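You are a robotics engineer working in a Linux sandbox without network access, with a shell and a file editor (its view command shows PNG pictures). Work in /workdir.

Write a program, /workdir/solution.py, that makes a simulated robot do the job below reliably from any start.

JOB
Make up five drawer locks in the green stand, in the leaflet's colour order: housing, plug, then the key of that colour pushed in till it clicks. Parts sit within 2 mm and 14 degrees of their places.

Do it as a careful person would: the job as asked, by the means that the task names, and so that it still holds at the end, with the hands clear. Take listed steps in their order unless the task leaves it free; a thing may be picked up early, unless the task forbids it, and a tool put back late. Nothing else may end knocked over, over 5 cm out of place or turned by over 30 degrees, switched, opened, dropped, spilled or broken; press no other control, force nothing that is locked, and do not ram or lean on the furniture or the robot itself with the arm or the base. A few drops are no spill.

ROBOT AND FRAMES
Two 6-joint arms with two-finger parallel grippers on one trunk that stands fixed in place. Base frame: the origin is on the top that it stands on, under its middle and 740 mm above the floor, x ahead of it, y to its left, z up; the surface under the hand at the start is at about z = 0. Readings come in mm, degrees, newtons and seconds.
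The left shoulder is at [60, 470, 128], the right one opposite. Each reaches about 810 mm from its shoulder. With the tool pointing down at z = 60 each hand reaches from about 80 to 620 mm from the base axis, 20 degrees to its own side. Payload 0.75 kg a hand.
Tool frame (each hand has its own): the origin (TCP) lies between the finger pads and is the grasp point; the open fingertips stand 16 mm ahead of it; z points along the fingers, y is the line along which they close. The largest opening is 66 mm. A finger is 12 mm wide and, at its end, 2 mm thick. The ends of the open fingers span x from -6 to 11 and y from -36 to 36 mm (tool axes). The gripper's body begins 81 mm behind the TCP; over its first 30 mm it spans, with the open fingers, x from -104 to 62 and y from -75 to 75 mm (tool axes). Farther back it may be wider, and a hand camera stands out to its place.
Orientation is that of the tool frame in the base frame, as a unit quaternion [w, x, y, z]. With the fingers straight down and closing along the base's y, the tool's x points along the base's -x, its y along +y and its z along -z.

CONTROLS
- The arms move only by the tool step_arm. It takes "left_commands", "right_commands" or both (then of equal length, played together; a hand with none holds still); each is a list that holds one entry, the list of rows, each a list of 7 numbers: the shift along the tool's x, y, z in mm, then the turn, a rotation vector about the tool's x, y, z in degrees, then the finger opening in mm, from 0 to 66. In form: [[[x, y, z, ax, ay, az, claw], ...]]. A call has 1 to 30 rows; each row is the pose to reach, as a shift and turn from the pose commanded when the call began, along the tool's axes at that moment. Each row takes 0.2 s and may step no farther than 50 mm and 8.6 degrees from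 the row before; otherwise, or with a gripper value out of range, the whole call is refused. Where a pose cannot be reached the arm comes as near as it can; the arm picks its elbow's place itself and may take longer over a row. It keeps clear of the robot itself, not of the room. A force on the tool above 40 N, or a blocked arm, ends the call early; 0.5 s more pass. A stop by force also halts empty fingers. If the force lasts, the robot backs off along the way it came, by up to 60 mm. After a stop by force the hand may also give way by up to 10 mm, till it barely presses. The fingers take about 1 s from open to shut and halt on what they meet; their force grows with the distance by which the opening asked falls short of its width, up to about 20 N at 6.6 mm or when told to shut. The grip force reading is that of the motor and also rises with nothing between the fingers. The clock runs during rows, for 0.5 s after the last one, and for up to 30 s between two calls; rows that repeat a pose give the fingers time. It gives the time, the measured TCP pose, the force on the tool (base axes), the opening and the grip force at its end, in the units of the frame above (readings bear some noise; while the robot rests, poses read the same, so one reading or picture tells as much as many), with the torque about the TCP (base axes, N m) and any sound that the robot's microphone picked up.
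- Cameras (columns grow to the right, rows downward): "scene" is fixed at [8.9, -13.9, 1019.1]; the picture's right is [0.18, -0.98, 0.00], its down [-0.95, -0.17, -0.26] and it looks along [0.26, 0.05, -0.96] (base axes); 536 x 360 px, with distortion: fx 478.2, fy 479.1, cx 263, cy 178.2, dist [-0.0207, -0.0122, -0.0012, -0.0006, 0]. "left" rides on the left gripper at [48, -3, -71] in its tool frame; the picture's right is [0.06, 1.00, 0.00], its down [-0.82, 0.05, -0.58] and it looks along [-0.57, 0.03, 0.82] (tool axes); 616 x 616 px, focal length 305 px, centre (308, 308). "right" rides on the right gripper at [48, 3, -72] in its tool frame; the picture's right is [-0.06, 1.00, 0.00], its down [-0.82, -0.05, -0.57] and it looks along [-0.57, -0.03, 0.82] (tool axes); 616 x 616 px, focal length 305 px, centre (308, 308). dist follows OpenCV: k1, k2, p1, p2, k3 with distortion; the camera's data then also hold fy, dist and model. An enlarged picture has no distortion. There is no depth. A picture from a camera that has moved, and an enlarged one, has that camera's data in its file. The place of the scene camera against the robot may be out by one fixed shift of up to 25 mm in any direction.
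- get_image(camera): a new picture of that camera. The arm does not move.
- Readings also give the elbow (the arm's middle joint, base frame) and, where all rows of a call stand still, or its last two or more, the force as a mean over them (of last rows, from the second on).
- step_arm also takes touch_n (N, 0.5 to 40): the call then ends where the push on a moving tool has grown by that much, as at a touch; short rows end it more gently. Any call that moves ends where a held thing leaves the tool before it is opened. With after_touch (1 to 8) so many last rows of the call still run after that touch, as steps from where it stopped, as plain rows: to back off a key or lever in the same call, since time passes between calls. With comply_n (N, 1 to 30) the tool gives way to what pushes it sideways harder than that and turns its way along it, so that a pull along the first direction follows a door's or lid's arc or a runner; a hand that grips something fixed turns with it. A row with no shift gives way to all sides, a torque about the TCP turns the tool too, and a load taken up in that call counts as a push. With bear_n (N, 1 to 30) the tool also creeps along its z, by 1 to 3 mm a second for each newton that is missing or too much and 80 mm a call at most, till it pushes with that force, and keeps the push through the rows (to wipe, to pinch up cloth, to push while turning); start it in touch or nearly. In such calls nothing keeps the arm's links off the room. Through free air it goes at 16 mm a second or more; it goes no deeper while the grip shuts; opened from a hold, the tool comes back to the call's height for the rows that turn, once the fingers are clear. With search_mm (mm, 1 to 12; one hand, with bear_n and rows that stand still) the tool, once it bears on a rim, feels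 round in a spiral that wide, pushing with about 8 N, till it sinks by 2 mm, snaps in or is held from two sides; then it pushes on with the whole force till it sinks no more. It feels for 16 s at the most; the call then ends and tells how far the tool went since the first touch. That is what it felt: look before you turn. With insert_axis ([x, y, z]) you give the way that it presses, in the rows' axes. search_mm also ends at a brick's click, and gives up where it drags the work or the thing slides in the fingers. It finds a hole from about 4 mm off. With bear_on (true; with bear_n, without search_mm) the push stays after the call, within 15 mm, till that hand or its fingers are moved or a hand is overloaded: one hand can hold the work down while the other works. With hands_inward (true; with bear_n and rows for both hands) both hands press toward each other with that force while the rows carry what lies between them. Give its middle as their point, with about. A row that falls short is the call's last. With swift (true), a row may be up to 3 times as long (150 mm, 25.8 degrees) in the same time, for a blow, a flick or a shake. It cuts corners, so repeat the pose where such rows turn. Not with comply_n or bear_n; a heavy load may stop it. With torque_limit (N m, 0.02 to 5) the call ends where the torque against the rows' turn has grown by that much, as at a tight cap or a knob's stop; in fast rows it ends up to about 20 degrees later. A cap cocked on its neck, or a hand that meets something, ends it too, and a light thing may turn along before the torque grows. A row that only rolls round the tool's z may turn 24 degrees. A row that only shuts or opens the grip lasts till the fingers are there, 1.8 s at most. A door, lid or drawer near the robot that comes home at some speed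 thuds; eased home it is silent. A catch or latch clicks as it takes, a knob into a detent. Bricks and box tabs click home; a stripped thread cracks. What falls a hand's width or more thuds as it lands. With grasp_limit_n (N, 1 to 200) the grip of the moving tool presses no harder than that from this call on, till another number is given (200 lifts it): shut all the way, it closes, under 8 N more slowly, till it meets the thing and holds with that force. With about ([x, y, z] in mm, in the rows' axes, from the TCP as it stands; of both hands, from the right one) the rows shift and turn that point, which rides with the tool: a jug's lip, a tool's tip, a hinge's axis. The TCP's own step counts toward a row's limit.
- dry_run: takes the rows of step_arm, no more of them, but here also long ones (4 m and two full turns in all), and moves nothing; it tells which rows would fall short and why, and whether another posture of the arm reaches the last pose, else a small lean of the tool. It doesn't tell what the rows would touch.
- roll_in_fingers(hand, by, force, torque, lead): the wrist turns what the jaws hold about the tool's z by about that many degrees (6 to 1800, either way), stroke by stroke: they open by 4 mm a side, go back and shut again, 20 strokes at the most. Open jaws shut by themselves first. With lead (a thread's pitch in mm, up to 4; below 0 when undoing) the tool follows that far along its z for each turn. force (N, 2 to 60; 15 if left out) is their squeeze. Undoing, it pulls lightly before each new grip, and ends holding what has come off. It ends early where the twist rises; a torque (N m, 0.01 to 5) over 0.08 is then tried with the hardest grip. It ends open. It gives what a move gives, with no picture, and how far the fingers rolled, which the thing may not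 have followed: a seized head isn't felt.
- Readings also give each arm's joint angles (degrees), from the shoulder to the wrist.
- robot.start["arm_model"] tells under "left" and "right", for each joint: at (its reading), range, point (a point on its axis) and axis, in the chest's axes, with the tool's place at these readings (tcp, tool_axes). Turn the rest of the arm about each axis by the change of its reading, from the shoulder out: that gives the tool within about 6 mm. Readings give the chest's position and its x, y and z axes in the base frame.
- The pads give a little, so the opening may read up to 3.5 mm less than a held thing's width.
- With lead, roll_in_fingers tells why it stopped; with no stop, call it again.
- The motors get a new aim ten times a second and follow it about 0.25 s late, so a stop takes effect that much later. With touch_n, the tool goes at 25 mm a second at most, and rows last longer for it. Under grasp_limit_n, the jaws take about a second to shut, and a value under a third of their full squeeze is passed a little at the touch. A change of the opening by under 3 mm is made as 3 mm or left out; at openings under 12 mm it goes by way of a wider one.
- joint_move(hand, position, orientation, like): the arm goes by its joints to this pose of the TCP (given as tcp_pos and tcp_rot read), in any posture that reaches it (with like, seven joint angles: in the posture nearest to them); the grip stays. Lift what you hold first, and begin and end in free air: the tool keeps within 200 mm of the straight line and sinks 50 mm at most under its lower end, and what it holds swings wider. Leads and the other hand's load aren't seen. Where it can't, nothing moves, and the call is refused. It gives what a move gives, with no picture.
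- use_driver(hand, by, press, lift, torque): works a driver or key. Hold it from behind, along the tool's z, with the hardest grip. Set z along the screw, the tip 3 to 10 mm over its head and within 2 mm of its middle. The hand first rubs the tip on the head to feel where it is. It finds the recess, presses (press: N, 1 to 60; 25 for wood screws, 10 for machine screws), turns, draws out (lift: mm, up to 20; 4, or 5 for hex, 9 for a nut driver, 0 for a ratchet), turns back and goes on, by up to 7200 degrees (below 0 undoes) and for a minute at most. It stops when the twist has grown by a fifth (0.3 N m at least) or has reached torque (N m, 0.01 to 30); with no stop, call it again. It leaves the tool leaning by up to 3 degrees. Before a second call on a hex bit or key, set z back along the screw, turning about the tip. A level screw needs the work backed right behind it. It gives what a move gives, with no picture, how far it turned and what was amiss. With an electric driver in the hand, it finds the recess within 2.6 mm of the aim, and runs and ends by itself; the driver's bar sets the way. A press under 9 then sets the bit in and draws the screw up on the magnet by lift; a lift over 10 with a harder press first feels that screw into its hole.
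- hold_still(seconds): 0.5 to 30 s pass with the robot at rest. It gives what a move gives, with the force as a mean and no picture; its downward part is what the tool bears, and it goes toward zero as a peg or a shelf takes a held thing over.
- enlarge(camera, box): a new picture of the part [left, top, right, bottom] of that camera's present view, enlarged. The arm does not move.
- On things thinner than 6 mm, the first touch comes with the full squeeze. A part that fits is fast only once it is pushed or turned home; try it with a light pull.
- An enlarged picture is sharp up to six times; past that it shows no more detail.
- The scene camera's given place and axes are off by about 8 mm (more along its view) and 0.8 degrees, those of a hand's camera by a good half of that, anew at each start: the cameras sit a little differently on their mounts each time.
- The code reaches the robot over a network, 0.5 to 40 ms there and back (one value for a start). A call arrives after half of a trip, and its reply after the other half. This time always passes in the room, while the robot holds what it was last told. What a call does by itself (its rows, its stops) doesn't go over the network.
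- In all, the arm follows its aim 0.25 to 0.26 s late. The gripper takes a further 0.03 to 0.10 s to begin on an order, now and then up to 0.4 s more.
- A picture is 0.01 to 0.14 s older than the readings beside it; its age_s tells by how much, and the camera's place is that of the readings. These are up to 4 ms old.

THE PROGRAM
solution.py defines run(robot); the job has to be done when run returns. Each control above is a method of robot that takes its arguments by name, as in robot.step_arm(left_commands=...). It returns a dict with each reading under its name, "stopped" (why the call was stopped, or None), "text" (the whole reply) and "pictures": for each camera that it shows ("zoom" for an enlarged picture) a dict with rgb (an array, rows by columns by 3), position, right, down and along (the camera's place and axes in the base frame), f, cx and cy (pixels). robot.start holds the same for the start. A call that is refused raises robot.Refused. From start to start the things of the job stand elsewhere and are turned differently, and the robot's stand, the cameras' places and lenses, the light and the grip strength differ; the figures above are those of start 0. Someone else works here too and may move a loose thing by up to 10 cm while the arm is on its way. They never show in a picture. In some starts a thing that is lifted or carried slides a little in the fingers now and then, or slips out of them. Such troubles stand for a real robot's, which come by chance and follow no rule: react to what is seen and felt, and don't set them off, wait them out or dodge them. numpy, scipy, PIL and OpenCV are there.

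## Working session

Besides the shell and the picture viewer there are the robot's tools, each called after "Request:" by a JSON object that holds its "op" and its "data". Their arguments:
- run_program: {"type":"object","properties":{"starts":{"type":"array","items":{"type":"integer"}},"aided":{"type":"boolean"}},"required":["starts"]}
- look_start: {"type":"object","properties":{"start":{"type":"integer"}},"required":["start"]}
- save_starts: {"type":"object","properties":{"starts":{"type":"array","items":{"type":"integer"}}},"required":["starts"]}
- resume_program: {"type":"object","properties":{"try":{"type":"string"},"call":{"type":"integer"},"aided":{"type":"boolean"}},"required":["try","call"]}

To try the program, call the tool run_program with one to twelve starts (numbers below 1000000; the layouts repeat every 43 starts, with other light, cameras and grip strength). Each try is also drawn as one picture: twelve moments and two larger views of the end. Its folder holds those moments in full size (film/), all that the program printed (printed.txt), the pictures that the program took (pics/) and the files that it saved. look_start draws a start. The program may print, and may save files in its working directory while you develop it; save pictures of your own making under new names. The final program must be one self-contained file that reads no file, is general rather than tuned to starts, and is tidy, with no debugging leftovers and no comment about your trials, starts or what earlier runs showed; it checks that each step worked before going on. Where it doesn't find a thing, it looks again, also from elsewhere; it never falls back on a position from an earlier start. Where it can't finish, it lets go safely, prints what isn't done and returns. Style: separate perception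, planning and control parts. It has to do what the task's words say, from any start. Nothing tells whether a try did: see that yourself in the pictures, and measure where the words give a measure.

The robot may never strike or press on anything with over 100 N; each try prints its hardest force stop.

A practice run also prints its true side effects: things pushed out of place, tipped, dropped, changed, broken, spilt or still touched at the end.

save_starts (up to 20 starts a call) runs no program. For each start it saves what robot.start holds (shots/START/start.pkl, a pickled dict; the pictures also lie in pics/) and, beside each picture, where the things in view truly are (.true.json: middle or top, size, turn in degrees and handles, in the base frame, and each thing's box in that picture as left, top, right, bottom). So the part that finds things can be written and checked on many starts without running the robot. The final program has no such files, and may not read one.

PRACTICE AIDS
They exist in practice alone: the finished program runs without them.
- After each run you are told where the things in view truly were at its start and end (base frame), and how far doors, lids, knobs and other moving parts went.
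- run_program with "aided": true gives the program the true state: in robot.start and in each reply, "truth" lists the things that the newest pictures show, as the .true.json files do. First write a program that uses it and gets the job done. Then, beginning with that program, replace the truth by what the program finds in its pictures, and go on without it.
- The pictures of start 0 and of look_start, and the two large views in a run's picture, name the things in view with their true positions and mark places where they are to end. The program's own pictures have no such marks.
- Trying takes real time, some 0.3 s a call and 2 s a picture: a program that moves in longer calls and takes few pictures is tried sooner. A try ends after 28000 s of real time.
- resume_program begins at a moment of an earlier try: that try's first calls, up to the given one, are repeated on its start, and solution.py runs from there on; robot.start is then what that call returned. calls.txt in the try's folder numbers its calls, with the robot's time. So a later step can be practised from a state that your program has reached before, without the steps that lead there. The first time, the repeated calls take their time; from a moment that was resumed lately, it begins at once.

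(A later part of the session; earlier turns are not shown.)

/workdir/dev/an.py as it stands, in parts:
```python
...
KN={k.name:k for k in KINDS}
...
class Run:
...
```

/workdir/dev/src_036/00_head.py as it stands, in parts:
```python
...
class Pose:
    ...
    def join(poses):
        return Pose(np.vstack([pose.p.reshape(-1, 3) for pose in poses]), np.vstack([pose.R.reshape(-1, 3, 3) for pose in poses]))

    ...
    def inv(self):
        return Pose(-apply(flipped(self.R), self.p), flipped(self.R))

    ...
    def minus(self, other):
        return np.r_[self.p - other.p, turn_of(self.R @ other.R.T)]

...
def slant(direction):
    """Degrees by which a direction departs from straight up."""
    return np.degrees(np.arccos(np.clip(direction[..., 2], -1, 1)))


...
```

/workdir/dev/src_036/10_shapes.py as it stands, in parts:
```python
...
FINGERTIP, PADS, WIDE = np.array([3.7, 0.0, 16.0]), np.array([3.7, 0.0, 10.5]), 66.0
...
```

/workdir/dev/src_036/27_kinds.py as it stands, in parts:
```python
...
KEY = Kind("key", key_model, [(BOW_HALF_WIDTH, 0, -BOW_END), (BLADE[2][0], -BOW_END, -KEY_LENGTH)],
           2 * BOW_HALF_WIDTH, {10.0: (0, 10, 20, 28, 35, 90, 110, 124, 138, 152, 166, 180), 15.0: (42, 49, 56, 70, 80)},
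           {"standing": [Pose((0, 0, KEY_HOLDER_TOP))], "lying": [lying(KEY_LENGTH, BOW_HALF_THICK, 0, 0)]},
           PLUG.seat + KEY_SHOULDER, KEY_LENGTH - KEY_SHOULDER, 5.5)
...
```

View /workdir/view/m1.png

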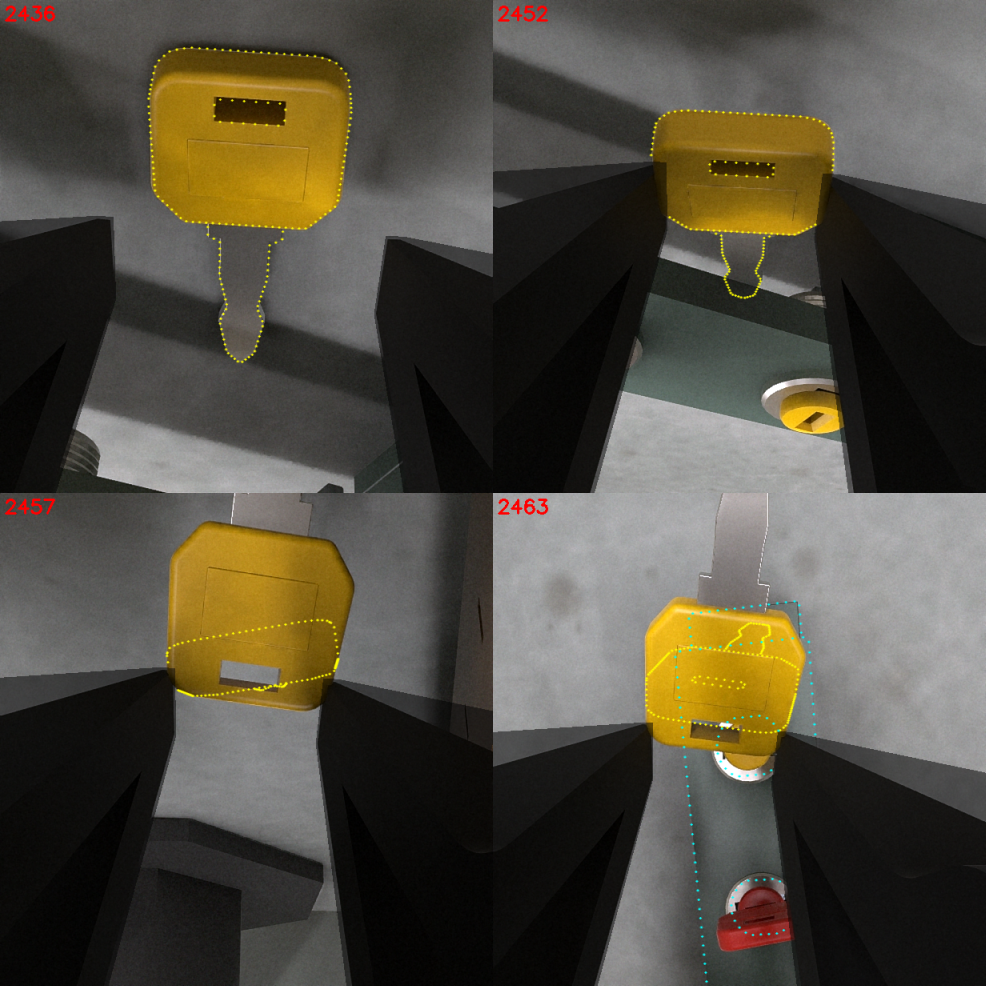

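```bash
cd /workdir && cat dev/src/35_find.py | sed -n 1,400p
```

```text
# ---------------------------------------------------------------- perception: finding things

# Each colour's hue, how far that may stray, and its least saturation.
HUES = {"red": (3, 20, 0.28), "yellow": (47, 16, 0.35), "green": (128, 50, 0.2), "blue": (213, 35, 0.33)}


def colour_misfits(rgb):
    """How far a colour is from each of COLOURS; under 1 is a match."""
    hue, saturation, _ = cv2.cvtColor(np.float32([[rgb]]), cv2.COLOR_RGB2HSV)[0, 0]
    misfits = {name: max(abs(wrap(hue - own)) / stray, least / max(saturation, 0.01))
               for name, (own, stray, least) in HUES.items()}
    return {**misfits, "white": saturation / 0.24}


def misfits_of(view, kind, pose):
    """How unlike each colour a plug's cap or a key's bow looks, on the faces that mirror least of the table."""
    if kind is HOUSING:
        return dict.fromkeys(COLOURS, 0.0)
    eye = pose.inv()(view.camera.p)
    if kind is PLUG:
        out = ring(1.0, 0, 36)[:, :3]
        points = np.vstack([6.0 * out, CAP_RADIUS * out - 2.4 * EZ])
        normals = np.vstack([0 * out + EZ, out])
    else:
        y, z = (a.ravel() for a in np.meshgrid(np.linspace(-7, 7, 6), np.linspace(-9, -17, 6)))
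        points = np.vstack([np.c_[0 * y + np.sign(eye[0]) * BOW_HALF_THICK, y, z], np.c_[0 * y, y, 0 * y],
                            np.c_[y / 7, 0 * y + np.sign(eye[1]) * BOW_HALF_WIDTH, z]])
        normals = np.repeat([np.sign(eye[0]) * EX, EZ, np.sign(eye[1]) * EY], len(y), 0)
    uv = view.project(pose(points))
    seen = view.shows(uv) & (normals @ unit(eye) > 0.25)
    upward = seen & (normals @ pose.R[2] > 0.5)
    seen = upward if upward.sum() >= 5 else seen
    return colour_misfits(np.median(sample(view.rgb, uv[seen]), 0)) if seen.sum() >= 5 else dict.fromkeys(COLOURS, 9.0)


def find_leaflet(view):
    """The leaflet's pose, or None."""
    rough = [upright(490, -70, 0, yaw) * LEAFLET_LEAN for yaw in np.arange(-106, -73, 2.5)]
    shifts = level_grid(np.arange(-150, 151, 8.0), np.arange(-200, 201, 8.0))
    poses = hunt(view, leaflet_model(10.0)(None), *spread_out(rough, shifts), [6, 6, 0.7, 1.5], [9, 7, 5, 3])
    fit = best_fit(fit_edges([(view, leaflet_model())], pose, [10, 10, 3, 1, 1, 3], [8, 6, 4, 3, 2]) for pose in poses)
    return fit.pose if fit.score > 0.5 and fit.count > 80 else None


def read_leaflet(view, leaflet):
    """The colours from hole 1 to hole 5, as the leaflet draws them from above; None if they aren't clear."""
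    edges = rectangle(*LEAFLET_BAR_HALF, 0, 2.0, dark=1)
    bar = fit_edges([(view, lambda eye: edges)], leaflet * LEAFLET_BAR, [8, 8, 8, 1, 1, 1], [10, 7, 5, 3, 2, 1])
    misfits = []
    for x in LEAFLET_SCALE * HOLE_X:
        uv = view.project(bar.pose(square_grid(1.8, 0.6) + x * EX))
        if not view.shows(uv).all():
            return None
        misfits.append([colour_misfits(sample(view.rgb, uv).mean(0))[colour] for colour in COLOURS])
    holes, colours = linear_sum_assignment(misfits)
    return [COLOURS[k] for k in colours] if bar.score > 0.6 and np.array(misfits)[holes, colours].max() < WORST_MISFIT else None


def find_boards(views):
    """The wooden boards: found by their colour in a map of the table, then fitted by their edges."""
    xs, ys = np.arange(-60, 620, 3.0), np.arange(-620, 640, 3.0)
    cells = level_grid(xs, ys) + 20 * EZ
    warmth, weight = np.zeros(len(cells)), np.zeros(len(cells))
    for view in views:
        uv = view.project(cells)
        seen = view.shows(uv) & (view.depth(cells) > 50)
        tone = np.log(sample(view.rgb, uv[seen]) + 20.0) if seen.any() else np.zeros((0, 3))
        steep = unit(view.camera.p - cells[seen])[:, 2] ** 6
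        warmth[seen] += steep * (tone[:, 0] - tone[:, 2])
        weight[seen] += steep
    seen = weight > 0
    warmth[seen] /= weight[seen]
    wood = np.float32(seen * (np.clip((warmth - np.median(warmth[seen]) - 0.08) / 0.2, 0, 1) - 0.35)).reshape(len(ys), len(xs))
    yaws, kernel, scores = np.arange(0, 180, 3.0), square_grid(114, 3.0), []
    for yaw in yaws:
        x, y, _ = np.abs(kernel @ about(EZ, yaw)).T
        out = np.maximum(x - BOARD_HALF_LENGTH, y - BOARD_HALF_WIDTH).reshape(77, 77)
        inside, fringe = out < 0, (out > 0) & (out < 12)
        scores.append(cv2.filter2D(wood, -1, np.float32(1.0 * inside - 0.7 * fringe) / inside.sum()).ravel())
    best, which, found = np.max(scores, 0), np.argmax(scores, 0), []
    while len(found) <= len(BOARD_HEIGHTS) and best.max() > 0.3:
        k = best.argmax()
        marks = cells[k] + np.outer([-80, 0, 80], about(EZ, yaws[which[k]])[:, 0])
        near = [view for view in views if view.shows(view.project(marks)).any()]
        found.append([fit_edges([(view, board_model(height)) for view in near], upright(*cells[k, :2], height, yaws[which[k]]),
                                [8, 8, 0.7, 0.2, 0.2, 3], [10, 8, 6, 4, 3, 2, 1.5]) for height in BOARD_HEIGHTS])
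        note(board=(best.max(), [round(f.evidence) for f in found[-1]]))  #DBG
        best[block(upright(*cells[k], yaws[which[k]]), (-150, -38, -50), (150, 38, 50)).distance(cells) < 0] = 0
        for view in near:
            view.forget()
    evidence = np.reshape([[fit.evidence for fit in fits] for fits in found], (-1, len(BOARD_HEIGHTS)))
    fits = [(found[k][j], BOARD_HEIGHTS[j]) for k, j in zip(*linear_sum_assignment(-evidence))]
    return [upright(*fit.pose.p[:2], height, fit.pose.yaw) for fit, height in fits if fit.score > 0.3]


def busy_spots(view, world):
    """Pixels round which edges run every way and aren't those of the stand or a board: likely parts, with their strength."""
    scale = view.scale(view.on_level(view.size / 2, 15))
    gx, gy = (cv2.Sobel(view.tone(1.0), cv2.CV_32F, *axis) / 4 for axis in ((1, 0), (0, 1)))
    xx, xy, yy = ((a * b).mean(-1) for a, b in ((gx, gx), (gx, gy), (gy, gy)))
    known = view.hidden.copy()
    for pose, model in [(world.stand, stand_model(1.0))] + [(board, board_model(board.p[2], 1.0)) for board in world.boards]:
        uv = view.project(pose(model(pose.inv()(view.camera.p))[:, :3]))
        u, v = uv[view.shows(uv, 0)].astype(int).T
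        known[v, u] = 1
    known = cv2.dilate(known, cv2.getStructuringElement(cv2.MORPH_ELLIPSE, (2 * int(2.0 * scale) + 1,) * 2))
    size = xx + yy
    weight = (known == 0) * size / (size ** 2 + 0.07 ** 4)
    xx, xy, yy = (cv2.GaussianBlur(np.float32(weight * a), (0, 0), 7 * scale) for a in (xx, xy, yy))
    busy = (xx + yy) / 2 - np.hypot((xx - yy) / 2, xy)
    peaks = (busy == cv2.dilate(busy, np.ones((2 * int(8 * scale) + 1,) * 2, np.uint8))) & (busy > 0.06)
    return [(busy[v, u], np.array([u, v]) + 0.5, None) for v, u in zip(*np.nonzero(peaks))]


def mark_of(kind):
    """The middle of what shows best of a part."""
    return -BOW_END / 2 * EZ if kind is KEY else kind.middle


def unhidden(model, pose, world):
    """A model without the edges that the stand and the boards hide while it is near a pose."""
    def seen(eye):
        edges = model(eye)
        hidden = world.hides(pose(edges[:, :3]), pose(eye))
        return edges[~hidden] if hidden.mean() < 0.6 else edges

    return seen


def rated(view, kind, pose, seated, world=None):
    """The part at a pose, with what a view says of it; of a housing, whose body mirrors the table, the bore counts most."""
    eye, model = pose.inv()(view.camera.p), kind.model(seated=seated)
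    edges = (model if world is None else unhidden(model, pose, world))(eye)
    support = support_of(view, placed(edges, pose), pose(mark_of(kind) * (kind is KEY or not seated)))
    if kind is HOUSING and abs(unit(eye)[2]) > 0.55:
        bore = notched_bore(0 if eye[2] > 0 else -HOUSING_LENGTH, 0.7, 0)
        support = (support + support_of(view, placed(bore, pose), pose(bore[:, :3].mean(0)))) / 2
    return Part(kind, pose, misfits_of(view, kind, pose), support)


def floors_for(view, uv, world, height):
    """The supports on which a thing may rest whose mark shows at a pixel, that high above them."""
    marks = {floor: view.on_level(uv, floor + height) for floor in {0.0, *(solid.top for solid in world.supports())}}
    return [floor for floor, mark in marks.items()
            if floor in world.floors(mark, 11) and not world.hides(mark[None] + 4 * EZ, view.camera.p)[0]]


class Guess:
    """Rough poses of a part.

    height is that of its mark over what it rests on; or over the table, if it is upheld by more than a floor.
    """

    def __init__(self, kind, poses, height, evidence=np.inf, in_holder=False, upheld=False):
        self.kind, self.poses, self.height, self.evidence = kind, poses, height, evidence
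        self.in_holder, self.upheld = in_holder, upheld or in_holder


def old_guesses(view, known):
    """Guesses for a part that was seen before: as it was then, or with one end propped up."""
    kind, mark, in_holder = known.kind, mark_of(known.kind), known.kind is KEY and known.standing
    fit = locate(view, kind, known.pose, (3.0, 1.5, 2, 6), in_holder)
    if kind is KEY and abs(known.pose.R[2, 0]) < 0.97:
        return [Guess(kind, [fit.pose], known.pose(mark)[2], in_holder=in_holder, upheld=True)]
    pairs = [(fit.pose, known.pose)]
    if fit.score < 0.55 and not known.standing:
        propped = locate(view, kind, known.pose, (3.0, 4.0, 10, 12))
        pairs += [(propped.pose, propped.pose)] * (propped.evidence > 1.3 * fit.evidence)
    return [Guess(kind, [pose], resting(mark)[2] - resting(kind.hull())[:, 2].min()) for pose, resting in pairs]


def new_guesses(view, uv, world, kind, rest):
    """Guesses for a part that shows near a pixel and rests in the way named."""
    poses, in_holder, shifts = kind.rests[rest], kind is KEY and rest == "standing", square_grid(12.0, 2.0)
    mark, coarse = poses[0](mark_of(kind)), kind.model(2.0, seated=in_holder)
    if in_holder and BOARD_HEIGHTS[2] not in world.floors(view.on_level(uv, mark[2]), 11):
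        return
    for floor in [0.0] if in_holder else floors_for(view, uv, world, mark[2]):
        centre, found = view.on_level(uv, floor + mark[2]), []
        for yaw in np.arange(0, 360 if rest == "lying" else 180, 15.0):
            pose = upright(*centre[:2], floor, yaw) * Pose(-mark * [1, 1, 0]) * poses[0]
            edges = coarse(pose.inv()(view.camera.p))
            scores = match(view, edges, *spread_out([pose], shifts), 1.5 * view.scale(centre))
            found.append((scores.max() * len(edges), pose.shifted(shifts[scores.argmax()])))
        for _, start in sorted(found, key=lambda pair: -pair[0])[:3 if rest == "lying" else 2]:
            fit = fit_edges([(view, coarse)], start, [3, 3, 1, 2, 2, 8], [2.5, 1.7, 1.2])
            yield Guess(kind, [fit.pose * poses[0].inv() * pose for pose in poses], mark[2], fit.evidence, in_holder)


def identify(view, uv, world, known=None):
    """The loose part that a view shows near a pixel, or None; known is a part that was seen there before."""
    guesses, options = old_guesses(view, known) if known else [], []
    guesses += [guess for kind in KINDS for rest in kind.rests for guess in new_guesses(view, uv, world, kind, rest)]
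    for guess in sorted(guesses, key=lambda guess: -guess.evidence)[:8]:
        kind, model = guess.kind, guess.kind.model(seated=guess.in_holder)
        fit = best_fit(fit_edges([(view, model)], pose, [2, 2, 1.5, 2, 2, 5], [1.5, 1.2, 1, 0.8, 0.6]) for pose in guess.poses)
        part = rated(view, kind, fit.pose, guess.in_holder, world if kind is KEY and np.isinf(guess.evidence) else None)
        mark = fit.pose(mark_of(kind))
        floors = [0.0] if guess.upheld else floors_for(view, view.project(mark), world, guess.height)
        if floors and part.support > LEAST_SUPPORT and min(part.misfits.values()) < WORST_MISFIT:
            height = guess.height + min(floors, key=lambda floor: abs(floor + guess.height - mark[2]))
            part.pose = fit.pose.shifted(view.on_level(view.project(mark), height) - mark)
            note(dz=mark[2] - height, kind=kind.name, support=part.support)  #DBG
            options.append((fit.evidence * part.support, part))
    return max(options, key=lambda option: option[0], default=(0, None))[1]


def spots_in(views, world, expected=()):
    """View, pixel and known part of each place that is worth a look, the most telling first."""
    spots = []
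    slots = [board((k * POCKET_PITCH, 0, 16)) for board in world.boards if board.p[2] == BOARD_HEIGHTS[2] for k in range(-2, 3)]
    for view in views:
        marks = [(2 - k / 100, view.project(part.pose(mark_of(part.kind))), part) for k, part in enumerate(expected)]
        for strength, uv, known in marks + busy_spots(view, world) + [(0.04, view.project(slot), None) for slot in slots]:
            point = view.on_level(uv, 20)
            if world.has_room(point) and view.shows(uv):
                whole = view.shows(uv + 17 * view.scale(point) * ring(1, 0, 12)[:, :2]).mean()
                spots.append((strength * whole ** 3 * unit(view.camera.p - point)[2], view, uv, known))
        view.forget()
    return [spot[1:] for spot in sorted(spots, key=lambda spot: -spot[0])]


def find_parts(views, world, expected=()):
    """The loose parts in some views; it looks first where parts are expected."""
    fitted, found = world.seated() + [part for part in world.parts if part.lock], []
    for view, uv, known in spots_in(views, world, expected):
        if any(covers(view, part, uv) for part in fitted + found if part.support > FIRM_SUPPORT):
            continue
        part = identify(view, uv, world, known)
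        view.forget()
        note(spot=(0, view.on_level(uv, 20), part and (part.kind.name, part.middle, part.support)))  #DBG
        if part is None or not world.has_room(part.middle):
            continue
        if all(part.support > rival.support for rival in fitted + found if clash(part, rival)):
            found = [other for other in found if not clash(part, other)] + [part]
    return found


def key_guesses(view, uv):
    """The poses, of all that a key can have, in which it best matches a view round a pixel."""
    centre, coarse, mark = view.on_level(uv, 20), KEY.model(2.0), mark_of(KEY)
    sight, guesses = unit(view.camera.p - centre), []
    across = Rotation.align_vectors([sight], [EZ])[0].as_matrix()
    spins, shifts = across @ about(EZ, np.arange(0, 360.0, 10)), square_grid(14.0, 2.0) @ across.T
    for polar in np.arange(20.0, 170, 14):
        for azimuth in np.linspace(0, 180, 2 + int(10 * np.sin(np.radians(polar))), endpoint=False):
            poses = Pose(centre, spins @ about(EY, -polar) @ about(EZ, -azimuth)) * Pose(-mark)
            edges = coarse(poses[0].inv()(view.camera.p))
            p, R = spread_out(poses, shifts)
            scores = match(view, edges, p, R, 1.5 * view.scale(centre))
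            guesses.append((scores.max() * np.sqrt(len(edges)), Pose(p[scores.argmax()], R[scores.argmax()])))
    return [pose for _, pose in sorted(guesses, key=lambda guess: -guess[0])[:25]]


def tinged(view, uv, colour):
    """Whether a good patch of what shows round a pixel has a colour."""
    patch = uv + square_grid(16, 2)[:, :2] * view.scale(view.on_level(uv, 20))
    return sum(colour_misfits(rgb)[colour] < 1 for rgb in sample(view.rgb, patch)) > 8


def agreed_fits(views, guesses, world):
    """The best fits of a key to several views, from guesses that suit the first and may be off along its line of sight."""
    view, coarse, starts = views[0], KEY.model(2.0), []
    for guess in guesses:
        pose = fit_edges([(view, coarse)], guess, [3, 3, 3, 10, 10, 10], [2.5, 1.7, 1.2, 1]).pose
        mark = pose(mark_of(KEY))
        slid = pose.shifted(view.on_level(view.project(mark), np.arange(2, 75, 1.5)[:, None]) - mark)
        scores = sum(match(other, coarse(pose.inv()(other.camera.p)), slid.p, slid.R, 2 * other.scale(mark)) for other in views)
        starts.append((scores.max(), slid[scores.argmax()]))
    return [fit_edges([(other, unhidden(KEY.model(), start, world)) for other in views],
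                      start, [4, 4, 4, 10, 10, 10], [3, 2.5, 2, 1.5, 1.2, 1])
            for _, start in sorted(starts, key=lambda start: -start[0])[:4]]


def find_fallen_key(views, world, colour):
    """A key of a colour that leans or is wedged somewhere, found where views from several places agree; or None."""
    known, options = world.seated() + [part for part in world.parts if part.support > SURE_SUPPORT], []
    spots = [(view, uv) for view, uv, _ in spots_in(views, world)
             if tinged(view, uv, colour) and not any(covers(view, part, uv) for part in known)]
    for view, uv in spots[:10]:
        sights = [view] + [other for other in views if other.shows(other.project(view.on_level(uv, 20)), 20)
                           and np.linalg.norm(other.camera.p - view.camera.p) > 40]
        for fit in agreed_fits(sights, key_guesses(view, uv), world) if len(sights) > 1 else ():
            poses = [fit_edges([(sight, KEY.model())], fit.pose, [1, 1, 1, 2, 2, 2], [1.5, 1, 0.7]).pose for sight in sights]
            parts = [rated(sight, KEY, pose, False, world) for sight, pose in zip(sights, poses)]
            best, second = sorted(parts, key=lambda part: -part.support)[:2]
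            note(fallen=fit.pose(KEY.middle), tilt=slant(fit.pose.R[:, 2]), score=fit.score, supports=[best.support, second.support, fit.evidence], misfit=best.misfits[colour])  #DBG
            if fit.score > 0.45 and second.support > FIRM_SUPPORT and best.misfits[colour] < WORST_MISFIT:
                options.append((fit.evidence / len(sights), Part(KEY, fit.pose, best.misfits, best.support)))
        for sight in sights:
            sight.forget()
    return max(options, key=lambda option: option[0], default=(0, None))[1]


def clash(part, other):
    """Whether two finds are too close together to be two things."""
    return np.linalg.norm(part.pose(mark_of(part.kind)) - other.pose(mark_of(other.kind))) < 13


def covers(view, part, uv):
    """Whether a part's outline in a view takes in a pixel."""
    hull = cv2.convexHull(np.float32(view.project(part.pose(part.kind.hull(2.0)))))
    return cv2.pointPolygonTest(hull, tuple(map(float, uv)), False) >= 0


def merged(found, known):
    """The new finds that count and the known parts that they leave; a weak find doesn't oust a better one."""
    def outdoes(new, old):
        alike = new.kind is old.kind and new.misfits.get(old.colour, 0) < WORST_MISFIT
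        return new.support >= min(old.support, FIRM_SUPPORT if alike else SURE_SUPPORT + 0.05)

    found = [new for new in found if all(outdoes(new, old) for old in known if clash(new, old))]
    return found, [old for old in known if old.lock or not any(clash(old, new) for new in found)]


def sort_out(parts, world, fresh=()):
    """Those finds that best make up what is still to be fitted, each plug and key with a colour of its own."""
    kept = []
    for kind in KINDS:
        found = [part for part in parts if part.kind is kind]
        colours = [lock.colour for lock in world.locks if kind not in lock.parts]
        misfits = np.reshape([[part.misfits[colour] for colour in colours] for part in found], (len(found), len(colours)))
        worst = np.array([min(WORST_MISFIT, min(part.misfits.values()) + 0.5) for part in found])
        trust = np.array([part.support + (part in fresh and part.support > FIRM_SUPPORT) for part in found])
        gains = np.where(misfits < worst[:, None], 2 + trust[:, None] - np.maximum(misfits, 0.8), 0)
        for k, j in zip(*linear_sum_assignment(-gains)):
            if gains[k, j] > 0:
                found[k].colour = colours[j]
                kept.append(found[k])
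    return kept + [part for part in parts if part.kind is HOUSING and part.support > FIRM_SUPPORT and part not in kept]


def locate(view, kind, guess, slack, seated=False, possible=lambda pose: True):
    """Fits a part that lies within some slack of a guess: mm across the line of sight and along it, degrees of tilt and turn."""
    across, along, tilt, spin = slack
    model, coarse = kind.model(seated=seated), kind.model(2.0, seated=seated)
    random = np.random.default_rng(0)
    steps = random.normal(size=(2500, 3)) * across + random.normal(size=(2500, 1)) * along * unit(guess.p - view.camera.p)
    turns = guess.R @ turn(random.normal(size=(2500, 3)) * [tilt, tilt, spin])
    edges = coarse(guess.inv()(view.camera.p))
    starts = hunt(view, edges, guess.p + steps, turns, [0.8, along / 2, tilt / 2, spin / 2], [1.2, 0.9, 0.6], 3, 800)
    loose = np.r_[[max(across, along)] * 3, tilt, tilt, spin]
    fine = [0.7, 0.5, 0.35, 0.3]
    fits = [fit_edges([(view, model)], start, loose, [1, *fine], guess) for start in starts]
    fits += [fit_edges([(view, model)], guess, loose, reaches) for reaches in ([2.5, 2, 1.5, 1, *fine], fine)]
    return best_fit((fit for fit in fits if possible(fit.pose)), default=Fit(guess))


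def find_held(view, tool, kind, held):
    """The pose in the tool frame of a part that may have slid or pivoted between the pads since it was held thus; or None."""
    def centred(pose):
        return abs(tool.inv()(pose(EZ * pose.inv()(tool(PADS))[2]))[1]) < 1.3

    fit = locate(view, kind, tool * held, (1.0, 1.5, 3, 5), possible=centred)
    if fit.score < 0.58:
        guesses = [tool * Pose(PADS, about(EY, lean)) * held.shifted(-PADS) for lean in range(-45, 46, 15)]
        other = best_fit(locate(view, kind, guess, (2.0, 2.5, 6, 8), possible=centred) for guess in guesses)
        fit = other if other.evidence > 1.1 * fit.evidence else fit
    note(held=tool.inv() * fit.pose, kind=kind.name, guess=held, score=fit.score, count=fit.count)  #DBG
    return tool.inv() * fit.pose if fit.score > 0.4 and fit.count > 40 else None


def refit(view, model, guess, slack):
    """A large thing's pose, known to within a slack in mm, as a close view tells it; None if too little of it shows."""
    edges, loose = model(guess.inv()(view.camera.p)), [slack, slack, 2, 0.5, 0.5, 1]
    fit = best_fit(fit_edges([(view, lambda eye: edges)], guess.shifted(shift), loose, [2.5, 2, 1.5, 1, 0.7, 0.5], guess)
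                   for shift in square_grid(slack, slack))
    note(refit=fit.pose, guess=guess, score=fit.score, count=fit.count)  #DBG
    return fit.pose if fit.score > 0.4 and fit.count > 50 else None


def levelled(view, pose, height, near):
    """A flat top's fitted pose, slid along the line of sight near a point to the height that it must have."""
    point = pose(pose.inv()(near) * [1, 1, 0])
    return upright(*(pose.p + view.on_level(view.project(point), height) - point)[:2], height, pose.yaw)


def find_in_lock(view, stand, lock, kind):
    """The pose in the stand's frame of a lock's part, home or stuck on its way there; None if it isn't there."""
    seat = stand * lock.seat(kind)
    fits = [locate(view, kind, seat, (0.7, 1.5, 2, 5), seated=True)]
    if fits[0].score < 0.6:
        fits += [locate(view, kind, seat.shifted(height * EZ), (1.5, 2.5, 5, 8), seated=True)
                 for height in np.arange(3, kind.entry + 3, 5)]
    fit = best_fit(fits)
    part, pose = rated(view, kind, fit.pose, True), stand.inv() * fit.pose
    note(seated=pose, kind=kind.name, off=pose.minus(lock.seat(kind)), score=fit.score, support=part.support, misfit=part.misfits[lock.colour])  #DBG
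    clear = (part.support + fit.score) / 2 > 0.47 and part.misfits[lock.colour] < WORST_MISFIT
    if not clear or np.hypot(pose.p[0] - HOLE_X[lock.index], pose.p[1]) > 10:
        return None
    if pose.p[2] < kind.seat + SEAT_TOLERANCE:
        top = view.on_level(view.project(fit.pose.p), seat.p[2])
        return stand.inv() * Pose(top, seat.R @ about(EZ, (seat.inv() * fit.pose).yaw))
    return pose
```

```bash
cd /workdir && cat dev/src/20_vision.py
```

```text
# ---------------------------------------------------------------- perception: pictures and edge fitting


class View:
    """A picture together with its camera."""

    def __init__(self, picture):
        axes = np.array([picture["right"], picture["down"], picture["along"]], float).T
        self.camera = Pose(picture["position"], orthonormal(axes))
        self.focal = np.array([picture["f"], picture.get("fy", picture["f"])], float)
        self.centre = np.array([picture["cx"], picture["cy"]], float)
        self.dist = picture.get("dist")
        self.rgb = np.ascontiguousarray(picture["rgb"])
        self.size = np.array(self.rgb.shape[1::-1])
        self.hidden = np.zeros(self.rgb.shape[:2], np.uint8)
        self.forget()

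    def forget(self):
        """Frees the filtered copies of the picture."""
        self._tones, self._fields = {}, {}

    def tone(self, blur=0.7):
        """Logarithm of the smoothed colours, in which contrasts don't depend on the light."""
        blur = round(blur, 1)
        if blur not in self._tones:
            self._tones[blur] = np.log(cv2.GaussianBlur(self.rgb.astype(np.float32), (0, 0), blur) + 20)
        return self._tones[blur]

    def field(self, spread):
        """For each pixel and each of eight directions, how near (on the scale of spread pixels) such an edge lies."""
        spread = max(1, round(spread))
        if spread not in self._fields:
            shrink = max(1, spread // 3)
            tone = self.tone(max(0.8, 0.5 * shrink))[shrink // 2::shrink, shrink // 2::shrink]
            gx, gy = (cv2.Sobel(tone, cv2.CV_32F, *axis) / 4 for axis in ((1, 0), (0, 1)))
            sizes = np.stack([contrast(gx * np.cos(a) + gy * np.sin(a), 0)[1] for a in np.arange(8) * np.pi / 8], -1)
            best = sizes.max(-1, keepdims=True) + 1e-6
            sizes = (0.5 * best ** 2 / (best ** 2 + 0.06 ** 2) + 0.5 * best / (best + 0.2)) * (sizes / best) ** 8
            disc = cv2.getStructuringElement(cv2.MORPH_ELLIPSE, (2 * round(0.6 * spread / shrink - 0.3) + 1,) * 2)
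            near = cv2.GaussianBlur(cv2.dilate(sizes.astype(np.float32), disc), (0, 0), 0.5 * spread / shrink)
            near -= 0.6 * near.mean(-1, keepdims=True) + 0.08
            near[self.hidden[shrink // 2::shrink, shrink // 2::shrink] > 0] = 0
            self._fields[spread] = np.pad(near, ((1, 1), (1, 1), (0, 0))), shrink
        return self._fields[spread]

    def depth(self, points):
        return (np.asarray(points, float) - self.camera.p) @ self.camera.R[:, 2]

    def scale(self, point):
        """Pixels to the millimetre at a point."""
        return self.focal[0] / max(float(self.depth(point)), 10.0)

    def project(self, points):
        """The pixels at which points show."""
        local = (np.asarray(points, float) - self.camera.p) @ self.camera.R
        xy = local[..., :2] / np.maximum(local[..., 2:], 1.0)
        if self.dist is not None:
            k1, k2, p1, p2, k3 = self.dist
            x, y = xy[..., 0], xy[..., 1]
            r = np.minimum(x * x + y * y, 1.5)
            gain = 1 + r * (k1 + r * (k2 + r * k3))
            xy = np.stack([x * gain + 2 * p1 * x * y + p2 * (r + 2 * x * x),
                           y * gain + 2 * p2 * x * y + p1 * (r + 2 * y * y)], -1)
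        return xy * self.focal + self.centre

    def ray(self, uv):
        xy = (np.asarray(uv, float) - self.centre) / self.focal
        return np.concatenate([xy, np.ones_like(xy[..., :1])], -1) @ self.camera.R.T

    def on_level(self, uv, z):
        ray = self.ray(uv)
        return self.camera.p + ray * (z - self.camera.p[2]) / np.minimum(ray[..., 2:], -1e-3)

    def shows(self, uv, margin=3):
        inside = np.all((uv >= margin) & (uv < self.size - margin), -1)
        at = np.clip(uv, 0, self.size - 1).astype(int)
        return inside & (self.hidden[at[..., 1], at[..., 0]] == 0)

    def hide(self, points):
        """Marks the outline of a convex body as not to be looked at."""
        hull = cv2.convexHull(np.clip(self.project(points), -2e4, 2e4).astype(np.int32))
        cv2.fillConvexPoly(self.hidden, hull, 1)


def sample(image, uv):
    """Bilinear samples of an image; uv counts from the picture's corner."""
    uv = np.asarray(uv, np.float32) - 0.5
    flat = uv.reshape(-1, 2)
    count = len(flat)
    flat = np.pad(flat, ((0, -count % 512), (0, 0))).reshape(-1, 512, 2)
    out = cv2.remap(image, flat, None, cv2.INTER_LINEAR, borderMode=cv2.BORDER_REPLICATE)
    return out.reshape(-1, *image.shape[2:])[:count].reshape(*uv.shape[:-1], *image.shape[2:])


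def strokes(points, gap, closed=False, dark=0):
    """Edge samples along a polyline, as rows of point, tangent and dark side (1 left, -1 right, 0 either)."""
    points = np.asarray(points, float)
    if closed:
        points = np.vstack([points, points[:1]])
    rows = []
        n = max(1, int(round(np.linalg.norm(b - a) / gap)))
        at = a + (np.arange(n)[:, None] + 0.5) / n * (b - a)
        rows.append(np.c_[at, np.tile(unit(b - a), (n, 1)), np.full(n, dark)])
    return np.vstack(rows)


def ring(radius, z, count, dark=0):
    """Edge samples of a level circle round the z axis; its inside is on the left."""
    a = (np.arange(count) + 0.5) * 2 * np.pi / count
    c, s, zero = np.cos(a), np.sin(a), np.zeros(count)
    return np.c_[radius * c, radius * s, zero + z, -s, c, zero, zero + dark]


def placed(edges, pose):
    return np.c_[pose(edges[:, :3]), edges[:, 3:6] @ pose.R.T, edges[:, 6]]


def behind(points, eye, low, high, radius=None):
    """Which points a box hides from the eye; with a radius, the box is cut to a drum round the z axis."""
    way = eye - points
    way = np.where(np.abs(way) < 1e-9, 1e-9, way)
    a, b = (np.array(low) + 0.05 - points) / way, (np.array(high) - 0.05 - points) / way
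    enter, leave = np.minimum(a, b).max(1), np.maximum(a, b).min(1)
    if radius is not None:
        square = (way[:, :2] ** 2).sum(1)
        nearest = -(points[:, :2] * way[:, :2]).sum(1) / square
        miss = ((points[:, :2] + nearest[:, None] * way[:, :2]) ** 2).sum(1)
        half = np.sqrt(np.maximum((radius - 0.05) ** 2 - miss, 0) / square)
        enter, leave = np.maximum(enter, nearest - half), np.minimum(leave, nearest + half)
    return (enter < leave) & (leave > 0) & (enter < 1)


def image_edges(view, edges):
    """Where edge samples fall in a view, and the normals that point to their right side."""
    uv = view.project(edges[:, :3])
    along = unit(view.project(edges[:, :3] + 0.1 * edges[:, 3:6]) - uv)
    return uv, np.c_[-along[:, 1], along[:, 0]]


def contrast(change, dark):
    """Strength, 0 to 1, of colour steps; a step with the wrong side dark counts for nothing."""
    size = (change ** 2).mean(-1) + 2 * change.var(-1)
    size = size * (change.sum(-1) * dark >= 0)
    return size / (size + 0.045 ** 2), np.sqrt(size)


def edge_peaks(view, uv, normal, dark, reach):
    """Offsets and strengths of the colour steps on each normal, within reach pixels."""
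    step = max(1.0, round(reach / 10))
    half = int(np.ceil(reach / step)) + 2
    offsets = np.arange(-half, half + 1) * step
    at = uv[:, None] + offsets[None, :, None] * normal[:, None]
    along = (normal[:, ::-1] * [1, -1])[:, None] * 1.5 * step
    image = view.tone(0.7 * step)
    profile = (sample(image, at - along) + sample(image, at) + sample(image, at + along)) / 3
    strength, size = contrast(profile[:, 2:] - profile[:, :-2], dark[:, None])
    before, here, after = size[:, :-2], size[:, 1:-1], size[:, 2:]
    peak = (here > before) & (here >= after)
    fine = 0.5 * (before - after) / np.minimum(before - 2 * here + after, -1e-9)
    return offsets[2:-2] + np.where(peak, fine, 0) * step, peak * strength[:, 1:-1] * (0.8 + 0.2 * here / (here + 0.2))


class Fit:
    """Result of an edge fit: the pose, the share of edges met, and how many were in sight."""

    def __init__(self, pose, score=0.0, count=0, information=None):
        self.pose, self.score, self.count, self.information = pose, score, count, information

    @property
    def evidence(self):
        return (self.score - 0.3) * self.count


def best_fit(fits, **options):
    return max(fits, key=lambda fit: fit.evidence, **options)


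def fit_edges(sights, pose, slack, reaches, prior=None):
    """Moves a pose till the edges of its model lie on the colour steps of the pictures.

    sights are pairs of a view and a model, which gives the edges that an eye in the model's frame sees.
    slack is the expected error of the prior pose in mm and degrees, reaches the search widths in mm.
    """
    prior = pose if prior is None else prior
    stiffness = 1 / np.maximum(np.asarray(slack, float), 1e-3) ** 2
    fit = Fit(pose)
    for reach in reaches:
        found = []
        for view, model in sights:
            edges = placed(model(pose.inv()(view.camera.p)), pose)
            uv, normal = image_edges(view, edges)
            keep = view.shows(uv) & (view.depth(edges[:, :3]) > 15)
            if keep.sum() < 3:
                continue
            edges, uv, normal = edges[keep], uv[keep], normal[keep]
            pixels = max(2.5, reach * view.scale(edges[:, :3].mean(0)))
            gradient = np.stack([((view.project(edges[:, :3] + 0.01 * e) - uv) * normal).sum(1) for e in np.eye(3)], 1)
            jac = 100 * np.c_[gradient, np.radians(np.cross(edges[:, :3] - pose.p, gradient))]
            found.append((jac, *edge_peaks(view, uv, normal, edges[:, 6], pixels), pixels))
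        if not found:
            return Fit(pose)
        step, off = np.zeros(6), pose.minus(prior)
        for share in (0.6, 0.45, 0.33, 0.25, 0.25):
            lhs, rhs, met = np.diag(stiffness), -stiffness * off, []
            for jac, offsets, strengths, pixels in found:
                sigma = max(0.8, share * pixels)
                liking = strengths * np.exp(-0.5 * ((offsets - (jac @ step)[:, None]) / sigma) ** 2)
                best = liking.argmax(1)[:, None]
                liking, target = np.take_along_axis(liking, best, 1)[:, 0], np.take_along_axis(offsets, best, 1)[:, 0]
                weight = liking / sigma ** 2
                lhs, rhs = lhs + jac.T @ (jac * weight[:, None]), rhs + jac.T @ (weight * target)
                met.append(liking)
            step = np.linalg.solve(lhs, rhs)
        met = np.concatenate(met)
        pose = pose.nudged(step)
        fit = Fit(pose, float(met.mean()), len(met), lhs)
    return fit


def support_of(view, edges, centre):
    """How well the picture bears out a model's edges all round its centre: the mean over the worse half of eight sectors."""
    uv, normal = image_edges(view, edges)
    offsets, strengths = edge_peaks(view, uv, normal, edges[:, 6], max(2.5, view.scale(centre)))
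    met = np.where(view.shows(uv), (strengths * np.exp(-0.5 * (offsets / max(1.0, 0.3 * view.scale(centre))) ** 2)).max(1), 0.2)
    sectors = (np.arctan2(*(uv - view.project(centre)).T) // (np.pi / 4)).astype(int) % 8
    return np.sort([met[sectors == k].mean() if (sectors == k).any() else 0.5 for k in range(8)])[:4].mean()


def slide_scores(view, edges, shifts, blur):
    """How well edges meet the picture's colour steps under each of some shifts in space."""
    _, normal = image_edges(view, edges)
    at = view.project(edges[None, :, :3] + shifts[:, None])
    image, side = view.tone(blur), normal * blur * 1.4
    strength, size = contrast(sample(image, at + side) - sample(image, at - side), edges[:, 6])
    seen = view.shows(at)
    strength = 0.5 * strength + 0.5 * size / (size + 0.15)
    return ((strength - 0.2) * seen).mean(1)


def match(view, edges, p, R, spread):
    """How well a model's edges meet those of the picture, for many poses given as origins p and axes R."""
    field, shrink = view.field(spread)
    local = np.float32(view.camera.R.T @ R)
    origin = np.float32((p - view.camera.p) @ view.camera.R)
    scores = []
    for k in range(0, len(p), 1500):
        at = local[k:k + 1500] @ np.float32(edges[:, :3].T) + origin[k:k + 1500, :, None]
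        along = local[k:k + 1500] @ np.float32(edges[:, 3:6].T)
        depth = np.maximum(at[:, 2], 1)
        x, y = at[:, 0] / depth, at[:, 1] / depth
        way = np.rint(np.arctan2(along[:, 0] - x * along[:, 2], y * along[:, 2] - along[:, 1]) * (8 / np.pi)).astype(int) % 8
        u, v = (np.clip((c * np.float32(f) + np.float32(centre)) / shrink + 1, 0, limit - 1).astype(int)
                for c, f, centre, limit in zip((x, y), view.focal, view.centre, field.shape[1::-1]))
        scores.append(field[v, u, way].mean(1))
    return np.concatenate(scores)


def hunt(view, edges, p, R, slack, spreads, count=4, crowd=1500):
    """The few best poses of a model, bred from many rough ones with ever smaller changes.

    slack is the first change across the line of sight and along it in mm, and of tilt and turn in degrees;
    spreads are the ever smaller distances in mm over which an edge counts as met.
    """
    random = np.random.default_rng(0)
    scale = view.scale(np.median(p, 0))
    probe = edges[::max(1, len(edges) // 6), :3]
    for round_, spread in enumerate(spreads):
        order = np.argsort(-match(view, edges, p, R, spread * scale))[:crowd]
        p, R = p[order], R[order]
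        marks = view.project(probe @ R.transpose(0, 2, 1) + p[:, None])
        free, kept = np.ones(len(p), bool), []
        last = round_ == len(spreads) - 1
        while free.any() and len(kept) < (count if last else count + 40 // (1 + round_)):
            kept.append(free.argmax())
            free &= np.abs(marks - marks[kept[-1]]).max((1, 2)) > 1.5 * spread * scale
        if last:
            return [Pose(p[k], R[k]) for k in kept]
        parents = np.resize(kept, crowd)
        step = random.normal(size=(crowd, 7)) * np.array(slack)[[0, 0, 0, 1, 2, 2, 3]] * spread / spreads[0]
        step *= random.uniform(0.2, 1, (crowd, 1)) * (np.arange(crowd) >= len(kept))[:, None]
        p = p[parents] + step[:, :3] * [1, 1, 0] + step[:, 3:4] * unit(p[parents] - view.camera.p)
        R = Rotation.from_rotvec(step[:, 4:], degrees=True).as_matrix() @ R[parents]


def spread_out(poses, shifts):
    """Origins and axes of each pose under each shift."""
    return (np.concatenate([pose.p + shifts for pose in poses]),
            np.concatenate([np.broadcast_to(pose.R, (len(shifts), 3, 3)) for pose in poses]))
```

```bash
cd /workdir && export OMP_NUM_THREADS=1 OPENBLAS_NUM_THREADS=1 && cat > dev/t52.py <<'EOF'
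from an import *
import glob
S={k:[] for k in KN}
for d in sorted(glob.glob('runs/03[1236]_start*')):
    R=Run(d); out=[]
    w=None
    for i,(n,kw,r) in enumerate(R.log):
        if n=='note' and 'cam' in kw: w=kw['width']
        if n=='note' and 'held' in kw:
            m=kw['held'].minus(kw['guess']); S[kw['kind']].append((kw['score'],w))
            if np.abs(m).max()>7 or kw['score']<0.5: out.append('%d:%s s%.0f w%.1f d%.0f/%.0f'%(i,kw['kind'][0],100*kw['score'],w,np.linalg.norm(m[:3]),np.linalg.norm(m[3:])))
        if n=='note' and 'mishap' in kw: out.append('%d!%s'%(i,kw['mishap'][:28]))
    if out: print(d[5:],'; '.join(out))
for k,v in S.items():
    v=np.array(v); print(k,len(v),np.percentile(v[:,0],[0,1,5,25,50,95]).round(2),np.percentile(v[:,1],[0,1,5,50,95,100]).round(1))
EOF
python3 dev/t52.py 2>&1 | cut -c1-600
```

```text
031_start12 264!a housing is no longer where; 699:h s46 w21.8 d1/1
031_start14 365:h s45 w21.5 d0/0; 723:h s44 w21.5 d0/0; 1684!the right arm was stopped: s
031_start16 376:h s49 w21.6 d1/1; 1133:k s63 w23.5 d2/9; 1185!the right arm was stopped: s; 1187!the right arm was stopped: s; 1193!the right arm was stopped: s; 1195!the right arm was stopped: s; 1201!the right arm was stopped: s; 1203!the right arm was stopped: s; 1209!the right arm was stopped: s; 1211!the right arm was stopped: s; 1217!the right arm was stopped: s; 1219!the right arm was stopped: s; 1225!the right arm was stopped: s; 1227!the right arm was stopped: s; 1233!the right arm was stopped: s; 1235!the right arm was stopped: s
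031_start18 785!something is in the way of t
031_start3 341:h s71 w21.6 d5/9; 1364!the right arm was stopped: s
031_start9 702!the left arm was stopped: st; 1372:k s72 w22.4 d10/2
032_start16 379:h s46 w21.6 d0/0
032_start18 612:h s50 w21.6 d1/0
032_start20 568:h s79 w21.5 d0/13; 729:p s49 w13.6 d0/1
032_start28 601:h s47 w21.1 d0/0; 606:h s48 w21.1 d0/1
032_start29 1424!the right arm was stopped: s; 1612:k s55 w23.2 d5/17; 1636!the key sits badly in the fi; 1786:k s59 w23.5 d9/9; 1791:k s70 w23.5 d5/7
032_start32 296:h s69 w21.1 d0/13; 1264!the right arm was stopped: s
032_start35 1027:p s71 w13.9 d2/10; 1123!the right arm was stopped: s
032_start36 272:h s44 w21.2 d0/1; 378:h s69 w21.2 d1/15
033_start38 577!the left arm was stopped: st; 716:h s66 w18.0 d1/14; 829:h s48 w21.6 d0/0; 1072:h s70 w21.6 d2/10
033_start39 346!a housing is no longer where
033_start41 338:h s48 w21.5 d1/1; 407:h s47 w21.5 d0/0; 862:p s49 w13.6 d0/1
033_start43 613:h s42 w21.5 d0/1; 722:h s49 w21.5 d0/0
033_start44 1191:p s73 w13.4 d0/9
033_start47 1270!the right arm was stopped: s; 1394:k s62 w23.4 d14/32; 1416!the key sits badly in the fi
033_start49 499:h s45 w21.5 d0/0; 1721:k s64 w22.0 d9/2
033_start51 257:h s42 w21.3 d1/1; 311:h s63 w21.3 d0/8; 385:h s49 w21.3 d1/0
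033_start56 1145!the right arm was stopped: s; 1375!the right arm was stopped: s; 1660:k s62 w23.5 d4/14; 1691:k s58 w23.5 d6/11; 1763:k s59 w23.5 d3/13; 1879!the key doesn't go into the ; 2254!the right arm was stopped: s
033_start67 418:h s48 w21.8 d0/0; 650:h s48 w21.8 d0/1
036_start432 569:h s65 w21.4 d0/9
036_start433 283:h s48 w21.4 d1/1
036_start437 267:h s43 w21.5 d1/0
036_start439 1413!the right arm was stopped: s
036_start440 1992!the right arm was stopped: s; 2209:k s59 w23.5 d1/9; 2337!the key isn't in the yellow ; 2453:k s61 w23.5 d4/14; 2458:k s47 w21.9 d8/30; 2464:k s48 w21.9 d2/33; 2470:k s63 w21.9 d8/32; 2535!the key isn't in the yellow 
036_start441 246!a housing is no longer where; 484:h s67 w21.6 d1/8; 1084:p s70 w13.7 d0/15; 1496!the right arm was stopped: s; 1620:k s44 w22.4 d13/35; 1626:k s60 w22.4 d7/33
036_start442 1186:p s69 w13.5 d0/13; 1617!the right arm was stopped: s
036_start444 622!a housing is no longer where; 772:h s44 w21.5 d1/1
036_start447 269!a housing is no longer where; 400:h s39 w21.8 d0/0; 738:h s46 w21.4 d0/1; 889:h s48 w21.8 d1/1; 1456:p s49 w14.7 d1/2; 1461:p s50 w14.7 d1/2
housing 731 [0.39 0.45 0.52 0.62 0.68 0.76] [17.9 19.5 21.2 21.5 21.8 22. ]
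plug 657 [0.49 0.53 0.57 0.62 0.65 0.73] [11.5 13.4 13.4 13.6 14.4 14.7]
key 684 [0.44 0.53 0.59 0.68 0.72 0.8 ] [21.9 22.  23.  23.4 23.5 23.7]
```

```bash
cd /workdir && export OMP_NUM_THREADS=1 OPENBLAS_NUM_THREADS=1 && cat > dev/t53.py <<'EOF'
from an import *
import glob
for d in sorted(glob.glob(sys.argv[1] if len(sys.argv)>1 else 'runs/03[123456]_start*')):
    R=Run(d); out=None; w=None; last=None
    for i,(n,kw,r) in enumerate(R.log):
        if n!='note':
            if out is not None and r.get('heard'): out.append('<%s>'%r['heard'])
            continue
        if 'cam' in kw: w=kw['width']
        if 'pick' in kw: last=kw
        if 'second' in kw:
            if out: print(' '.join(out))
            out=None
            if last['kind']=='key' and slant(last['part'].R[:,2])>30:
                g=last['part'].inv()*last['pick']; pads=g(PADS)
                out=['%s %d %s: tilt%.0f z%.0f ang%.0f lean%.0f depth%.1f x%.1f 2nd%.0f |'%(d[5:],i,last['side'][0],slant(last['part'].R[:,2]),last['part'](KEY.middle)[2],slant(-g.R[:,2]),slant(-last['pick'].R[:,2]),-pads[2],pads[0],100*kw['score'])]
        if out is None: continue
        if 'grasp' in kw: out.append('g%.1f'%kw['grasp'][2])
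        if 'held' in kw:
            m=kw['held'].minus(kw['guess']); p=kw['held'].inv()(PADS)
            if len(out)<4 or np.abs(m).max()>4: out.append('H%.0f w%.1f rot%.0f pads(%.1f,%.1f)'%(100*kw['score'],w,m[4],p[0],-p[2]))
        if 'place' in kw: out.append('SEAT' if kw['is_seat'] else 'REST')
        if 'down' in kw: out.append('down%.1f'%kw['down'][2])
        if 'peck' in kw: out.append('p')
        if 'mishap' in kw: out.append('!'+kw['mishap'][:30])
    if out: print(' '.join(out))
EOF
python3 dev/t53.py 2>&1 | cut -c1-400
```

```text
031_start14 1839 r: tilt96 z6 ang124 lean28 depth12.8 x-3.9 2nd57 | g2.5 H65 w23.5 rot3 pads(-7.1,13.6) REST down2.5
031_start14 1891 l: tilt92 z4 ang49 lean43 depth15.2 x-5.0 2nd58 | g0.3 H61 w23.5 rot-0 pads(-5.9,16.0) SEAT p <snap>
032_start29 1592 r: tilt92 z3 ang124 lean32 depth12.4 x-5.2 2nd60 | g1.6 H55 w23.2 rot-17 pads(-8.1,13.7) SEAT !the key sits badly in the fing
032_start29 1715 r: tilt91 z5 ang90 lean1 depth10.0 x-1.9 2nd57 | g-0.4 H56 w23.5 rot-1 pads(-2.1,9.9) REST down1.6
032_start29 1772 r: tilt91 z3 ang49 lean42 depth15.1 x-5.3 2nd57 | g-0.7 H59 w23.5 rot9 pads(-10.6,16.6) SEAT H70 w23.5 rot-7 pads(-7.2,15.4) SEAT p <snap>
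032_start32 1356 r: tilt92 z4 ang49 lean43 depth15.2 x-5.1 2nd54 | g1.9 H62 w23.4 rot-0 pads(-7.1,14.8) SEAT p p <snap>
033_start47 1378 r: tilt156 z33 ang124 lean32 depth7.8 x1.5 2nd55 | g2.7 H62 w23.4 rot32 pads(4.6,21.4) SEAT !the key sits badly in the fing
033_start47 1517 r: tilt91 z4 ang42 lean49 depth15.1 x-4.6 2nd63 | g0.7 H79 w23.4 rot0 pads(-5.4,15.2) SEAT p <snap>
033_start56 1572 r: tilt93 z4 ang49 lean44 depth15.3 x-4.9 2nd56 | g1.5 H54 w23.5 rot0 pads(-7.4,14.1) SEAT p p H62 w23.5 rot14 pads(-4.3,16.1) p H58 w23.5 rot11 pads(-7.2,17.0) p p H59 w23.5 rot13 pads(-7.1,16.9) p p p p p !the key doesn't go into the bl
033_start56 1977 r: tilt91 z7 ang42 lean49 depth15.1 x-5.3 2nd52 | g-0.8 H72 w23.5 rot-0 pads(-6.3,13.9) SEAT p <snap>
034_start56 1572 r: tilt93 z4 ang49 lean44 depth15.3 x-4.9 2nd56 | g1.5 H54 w23.5 rot0 pads(-7.4,14.1) SEAT p p H62 w23.5 rot14 pads(-4.3,16.1) REST !the right arm fell short !the right arm fell short !the right arm fell short !the right arm fell short !the right arm fell short !the right arm fell short !the right arm refused a move:  !the right arm refused a move:  !the right arm refused a move: 
035_start56 1572 r: tilt93 z4 ang49 lean44 depth15.3 x-4.9 2nd56 | g1.5 H54 w23.5 rot0 pads(-7.4,14.1) SEAT p p H60 w23.5 rot14 pads(-4.3,16.1) REST down0.3
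035_start56 1700 r: tilt93 z4 ang49 lean44 depth15.2 x-5.1 2nd57 | g1.7 H64 w23.5 rot-0 pads(-6.6,14.8) SEAT H55 w23.5 rot17 pads(-8.5,16.6) REST H56 w23.5 rot-11 pads(-6.3,15.5) SEAT H53 w23.5 rot-4 pads(-8.8,14.4) p p <snap>
036_start439 1626 r: tilt90 z3 ang110 lean20 depth10.0 x-5.2 2nd53 | g-0.9 H62 w23.4 rot-3 pads(-4.5,12.0) REST down0.4
036_start439 1684 r: tilt91 z3 ang49 lean42 depth15.1 x-5.6 2nd53 | g0.9 H74 w23.4 rot0 pads(-5.8,15.5) SEAT p <snap>
036_start440 2098 r: tilt94 z6 ang90 lean4 depth10.2 x-2.6 2nd56 | g0.6 H61 w23.2 rot-0 pads(-4.3,11.1) REST down0.7
036_start440 2148 r: tilt92 z3 ang49 lean43 depth15.2 x-5.3 2nd61 | g0.8 H67 w23.5 rot-0 pads(-5.9,14.2) SEAT H57 w23.5 rot7 pads(-8.3,14.6) SEAT H53 w23.5 rot-4 pads(-8.4,14.4) p H59 w23.5 rot8 pads(-7.7,15.4) p !the key isn't in the yellow lo
036_start440 2437 l: tilt93 z4 ang70 lean23 depth15.2 x-5.1 2nd61 | g-0.1 H61 w23.5 rot14 pads(-5.0,13.8) REST H47 w21.9 rot27 pads(-9.3,2.4) SEAT H48 w21.9 rot30 pads(-10.0,-0.8) SEAT H63 w21.9 rot-30 pads(-8.1,-4.1) SEAT p !the key isn't in the yellow lo
036_start440 2688 r: tilt82 z1 ang80 lean3 depth14.3 x-4.9 2nd56 | g-0.7 H51 w23.5 rot-1 pads(-3.9,15.0) REST down1.8
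036_start440 2742 r: tilt92 z4 ang49 lean43 depth15.1 x-5.0 2nd63 | g1.0 H70 w23.5 rot0 pads(-6.1,13.5) SEAT H56 w23.5 rot2 pads(-8.4,13.2) p <snap>
036_start441 1602 r: tilt92 z4 ang49 lean43 depth15.2 x-5.1 2nd52 | g0.4 H44 w22.4 rot35 pads(-7.6,9.8) REST H60 w22.4 rot-33 pads(-5.3,5.6) SEAT p p p <snap>
```

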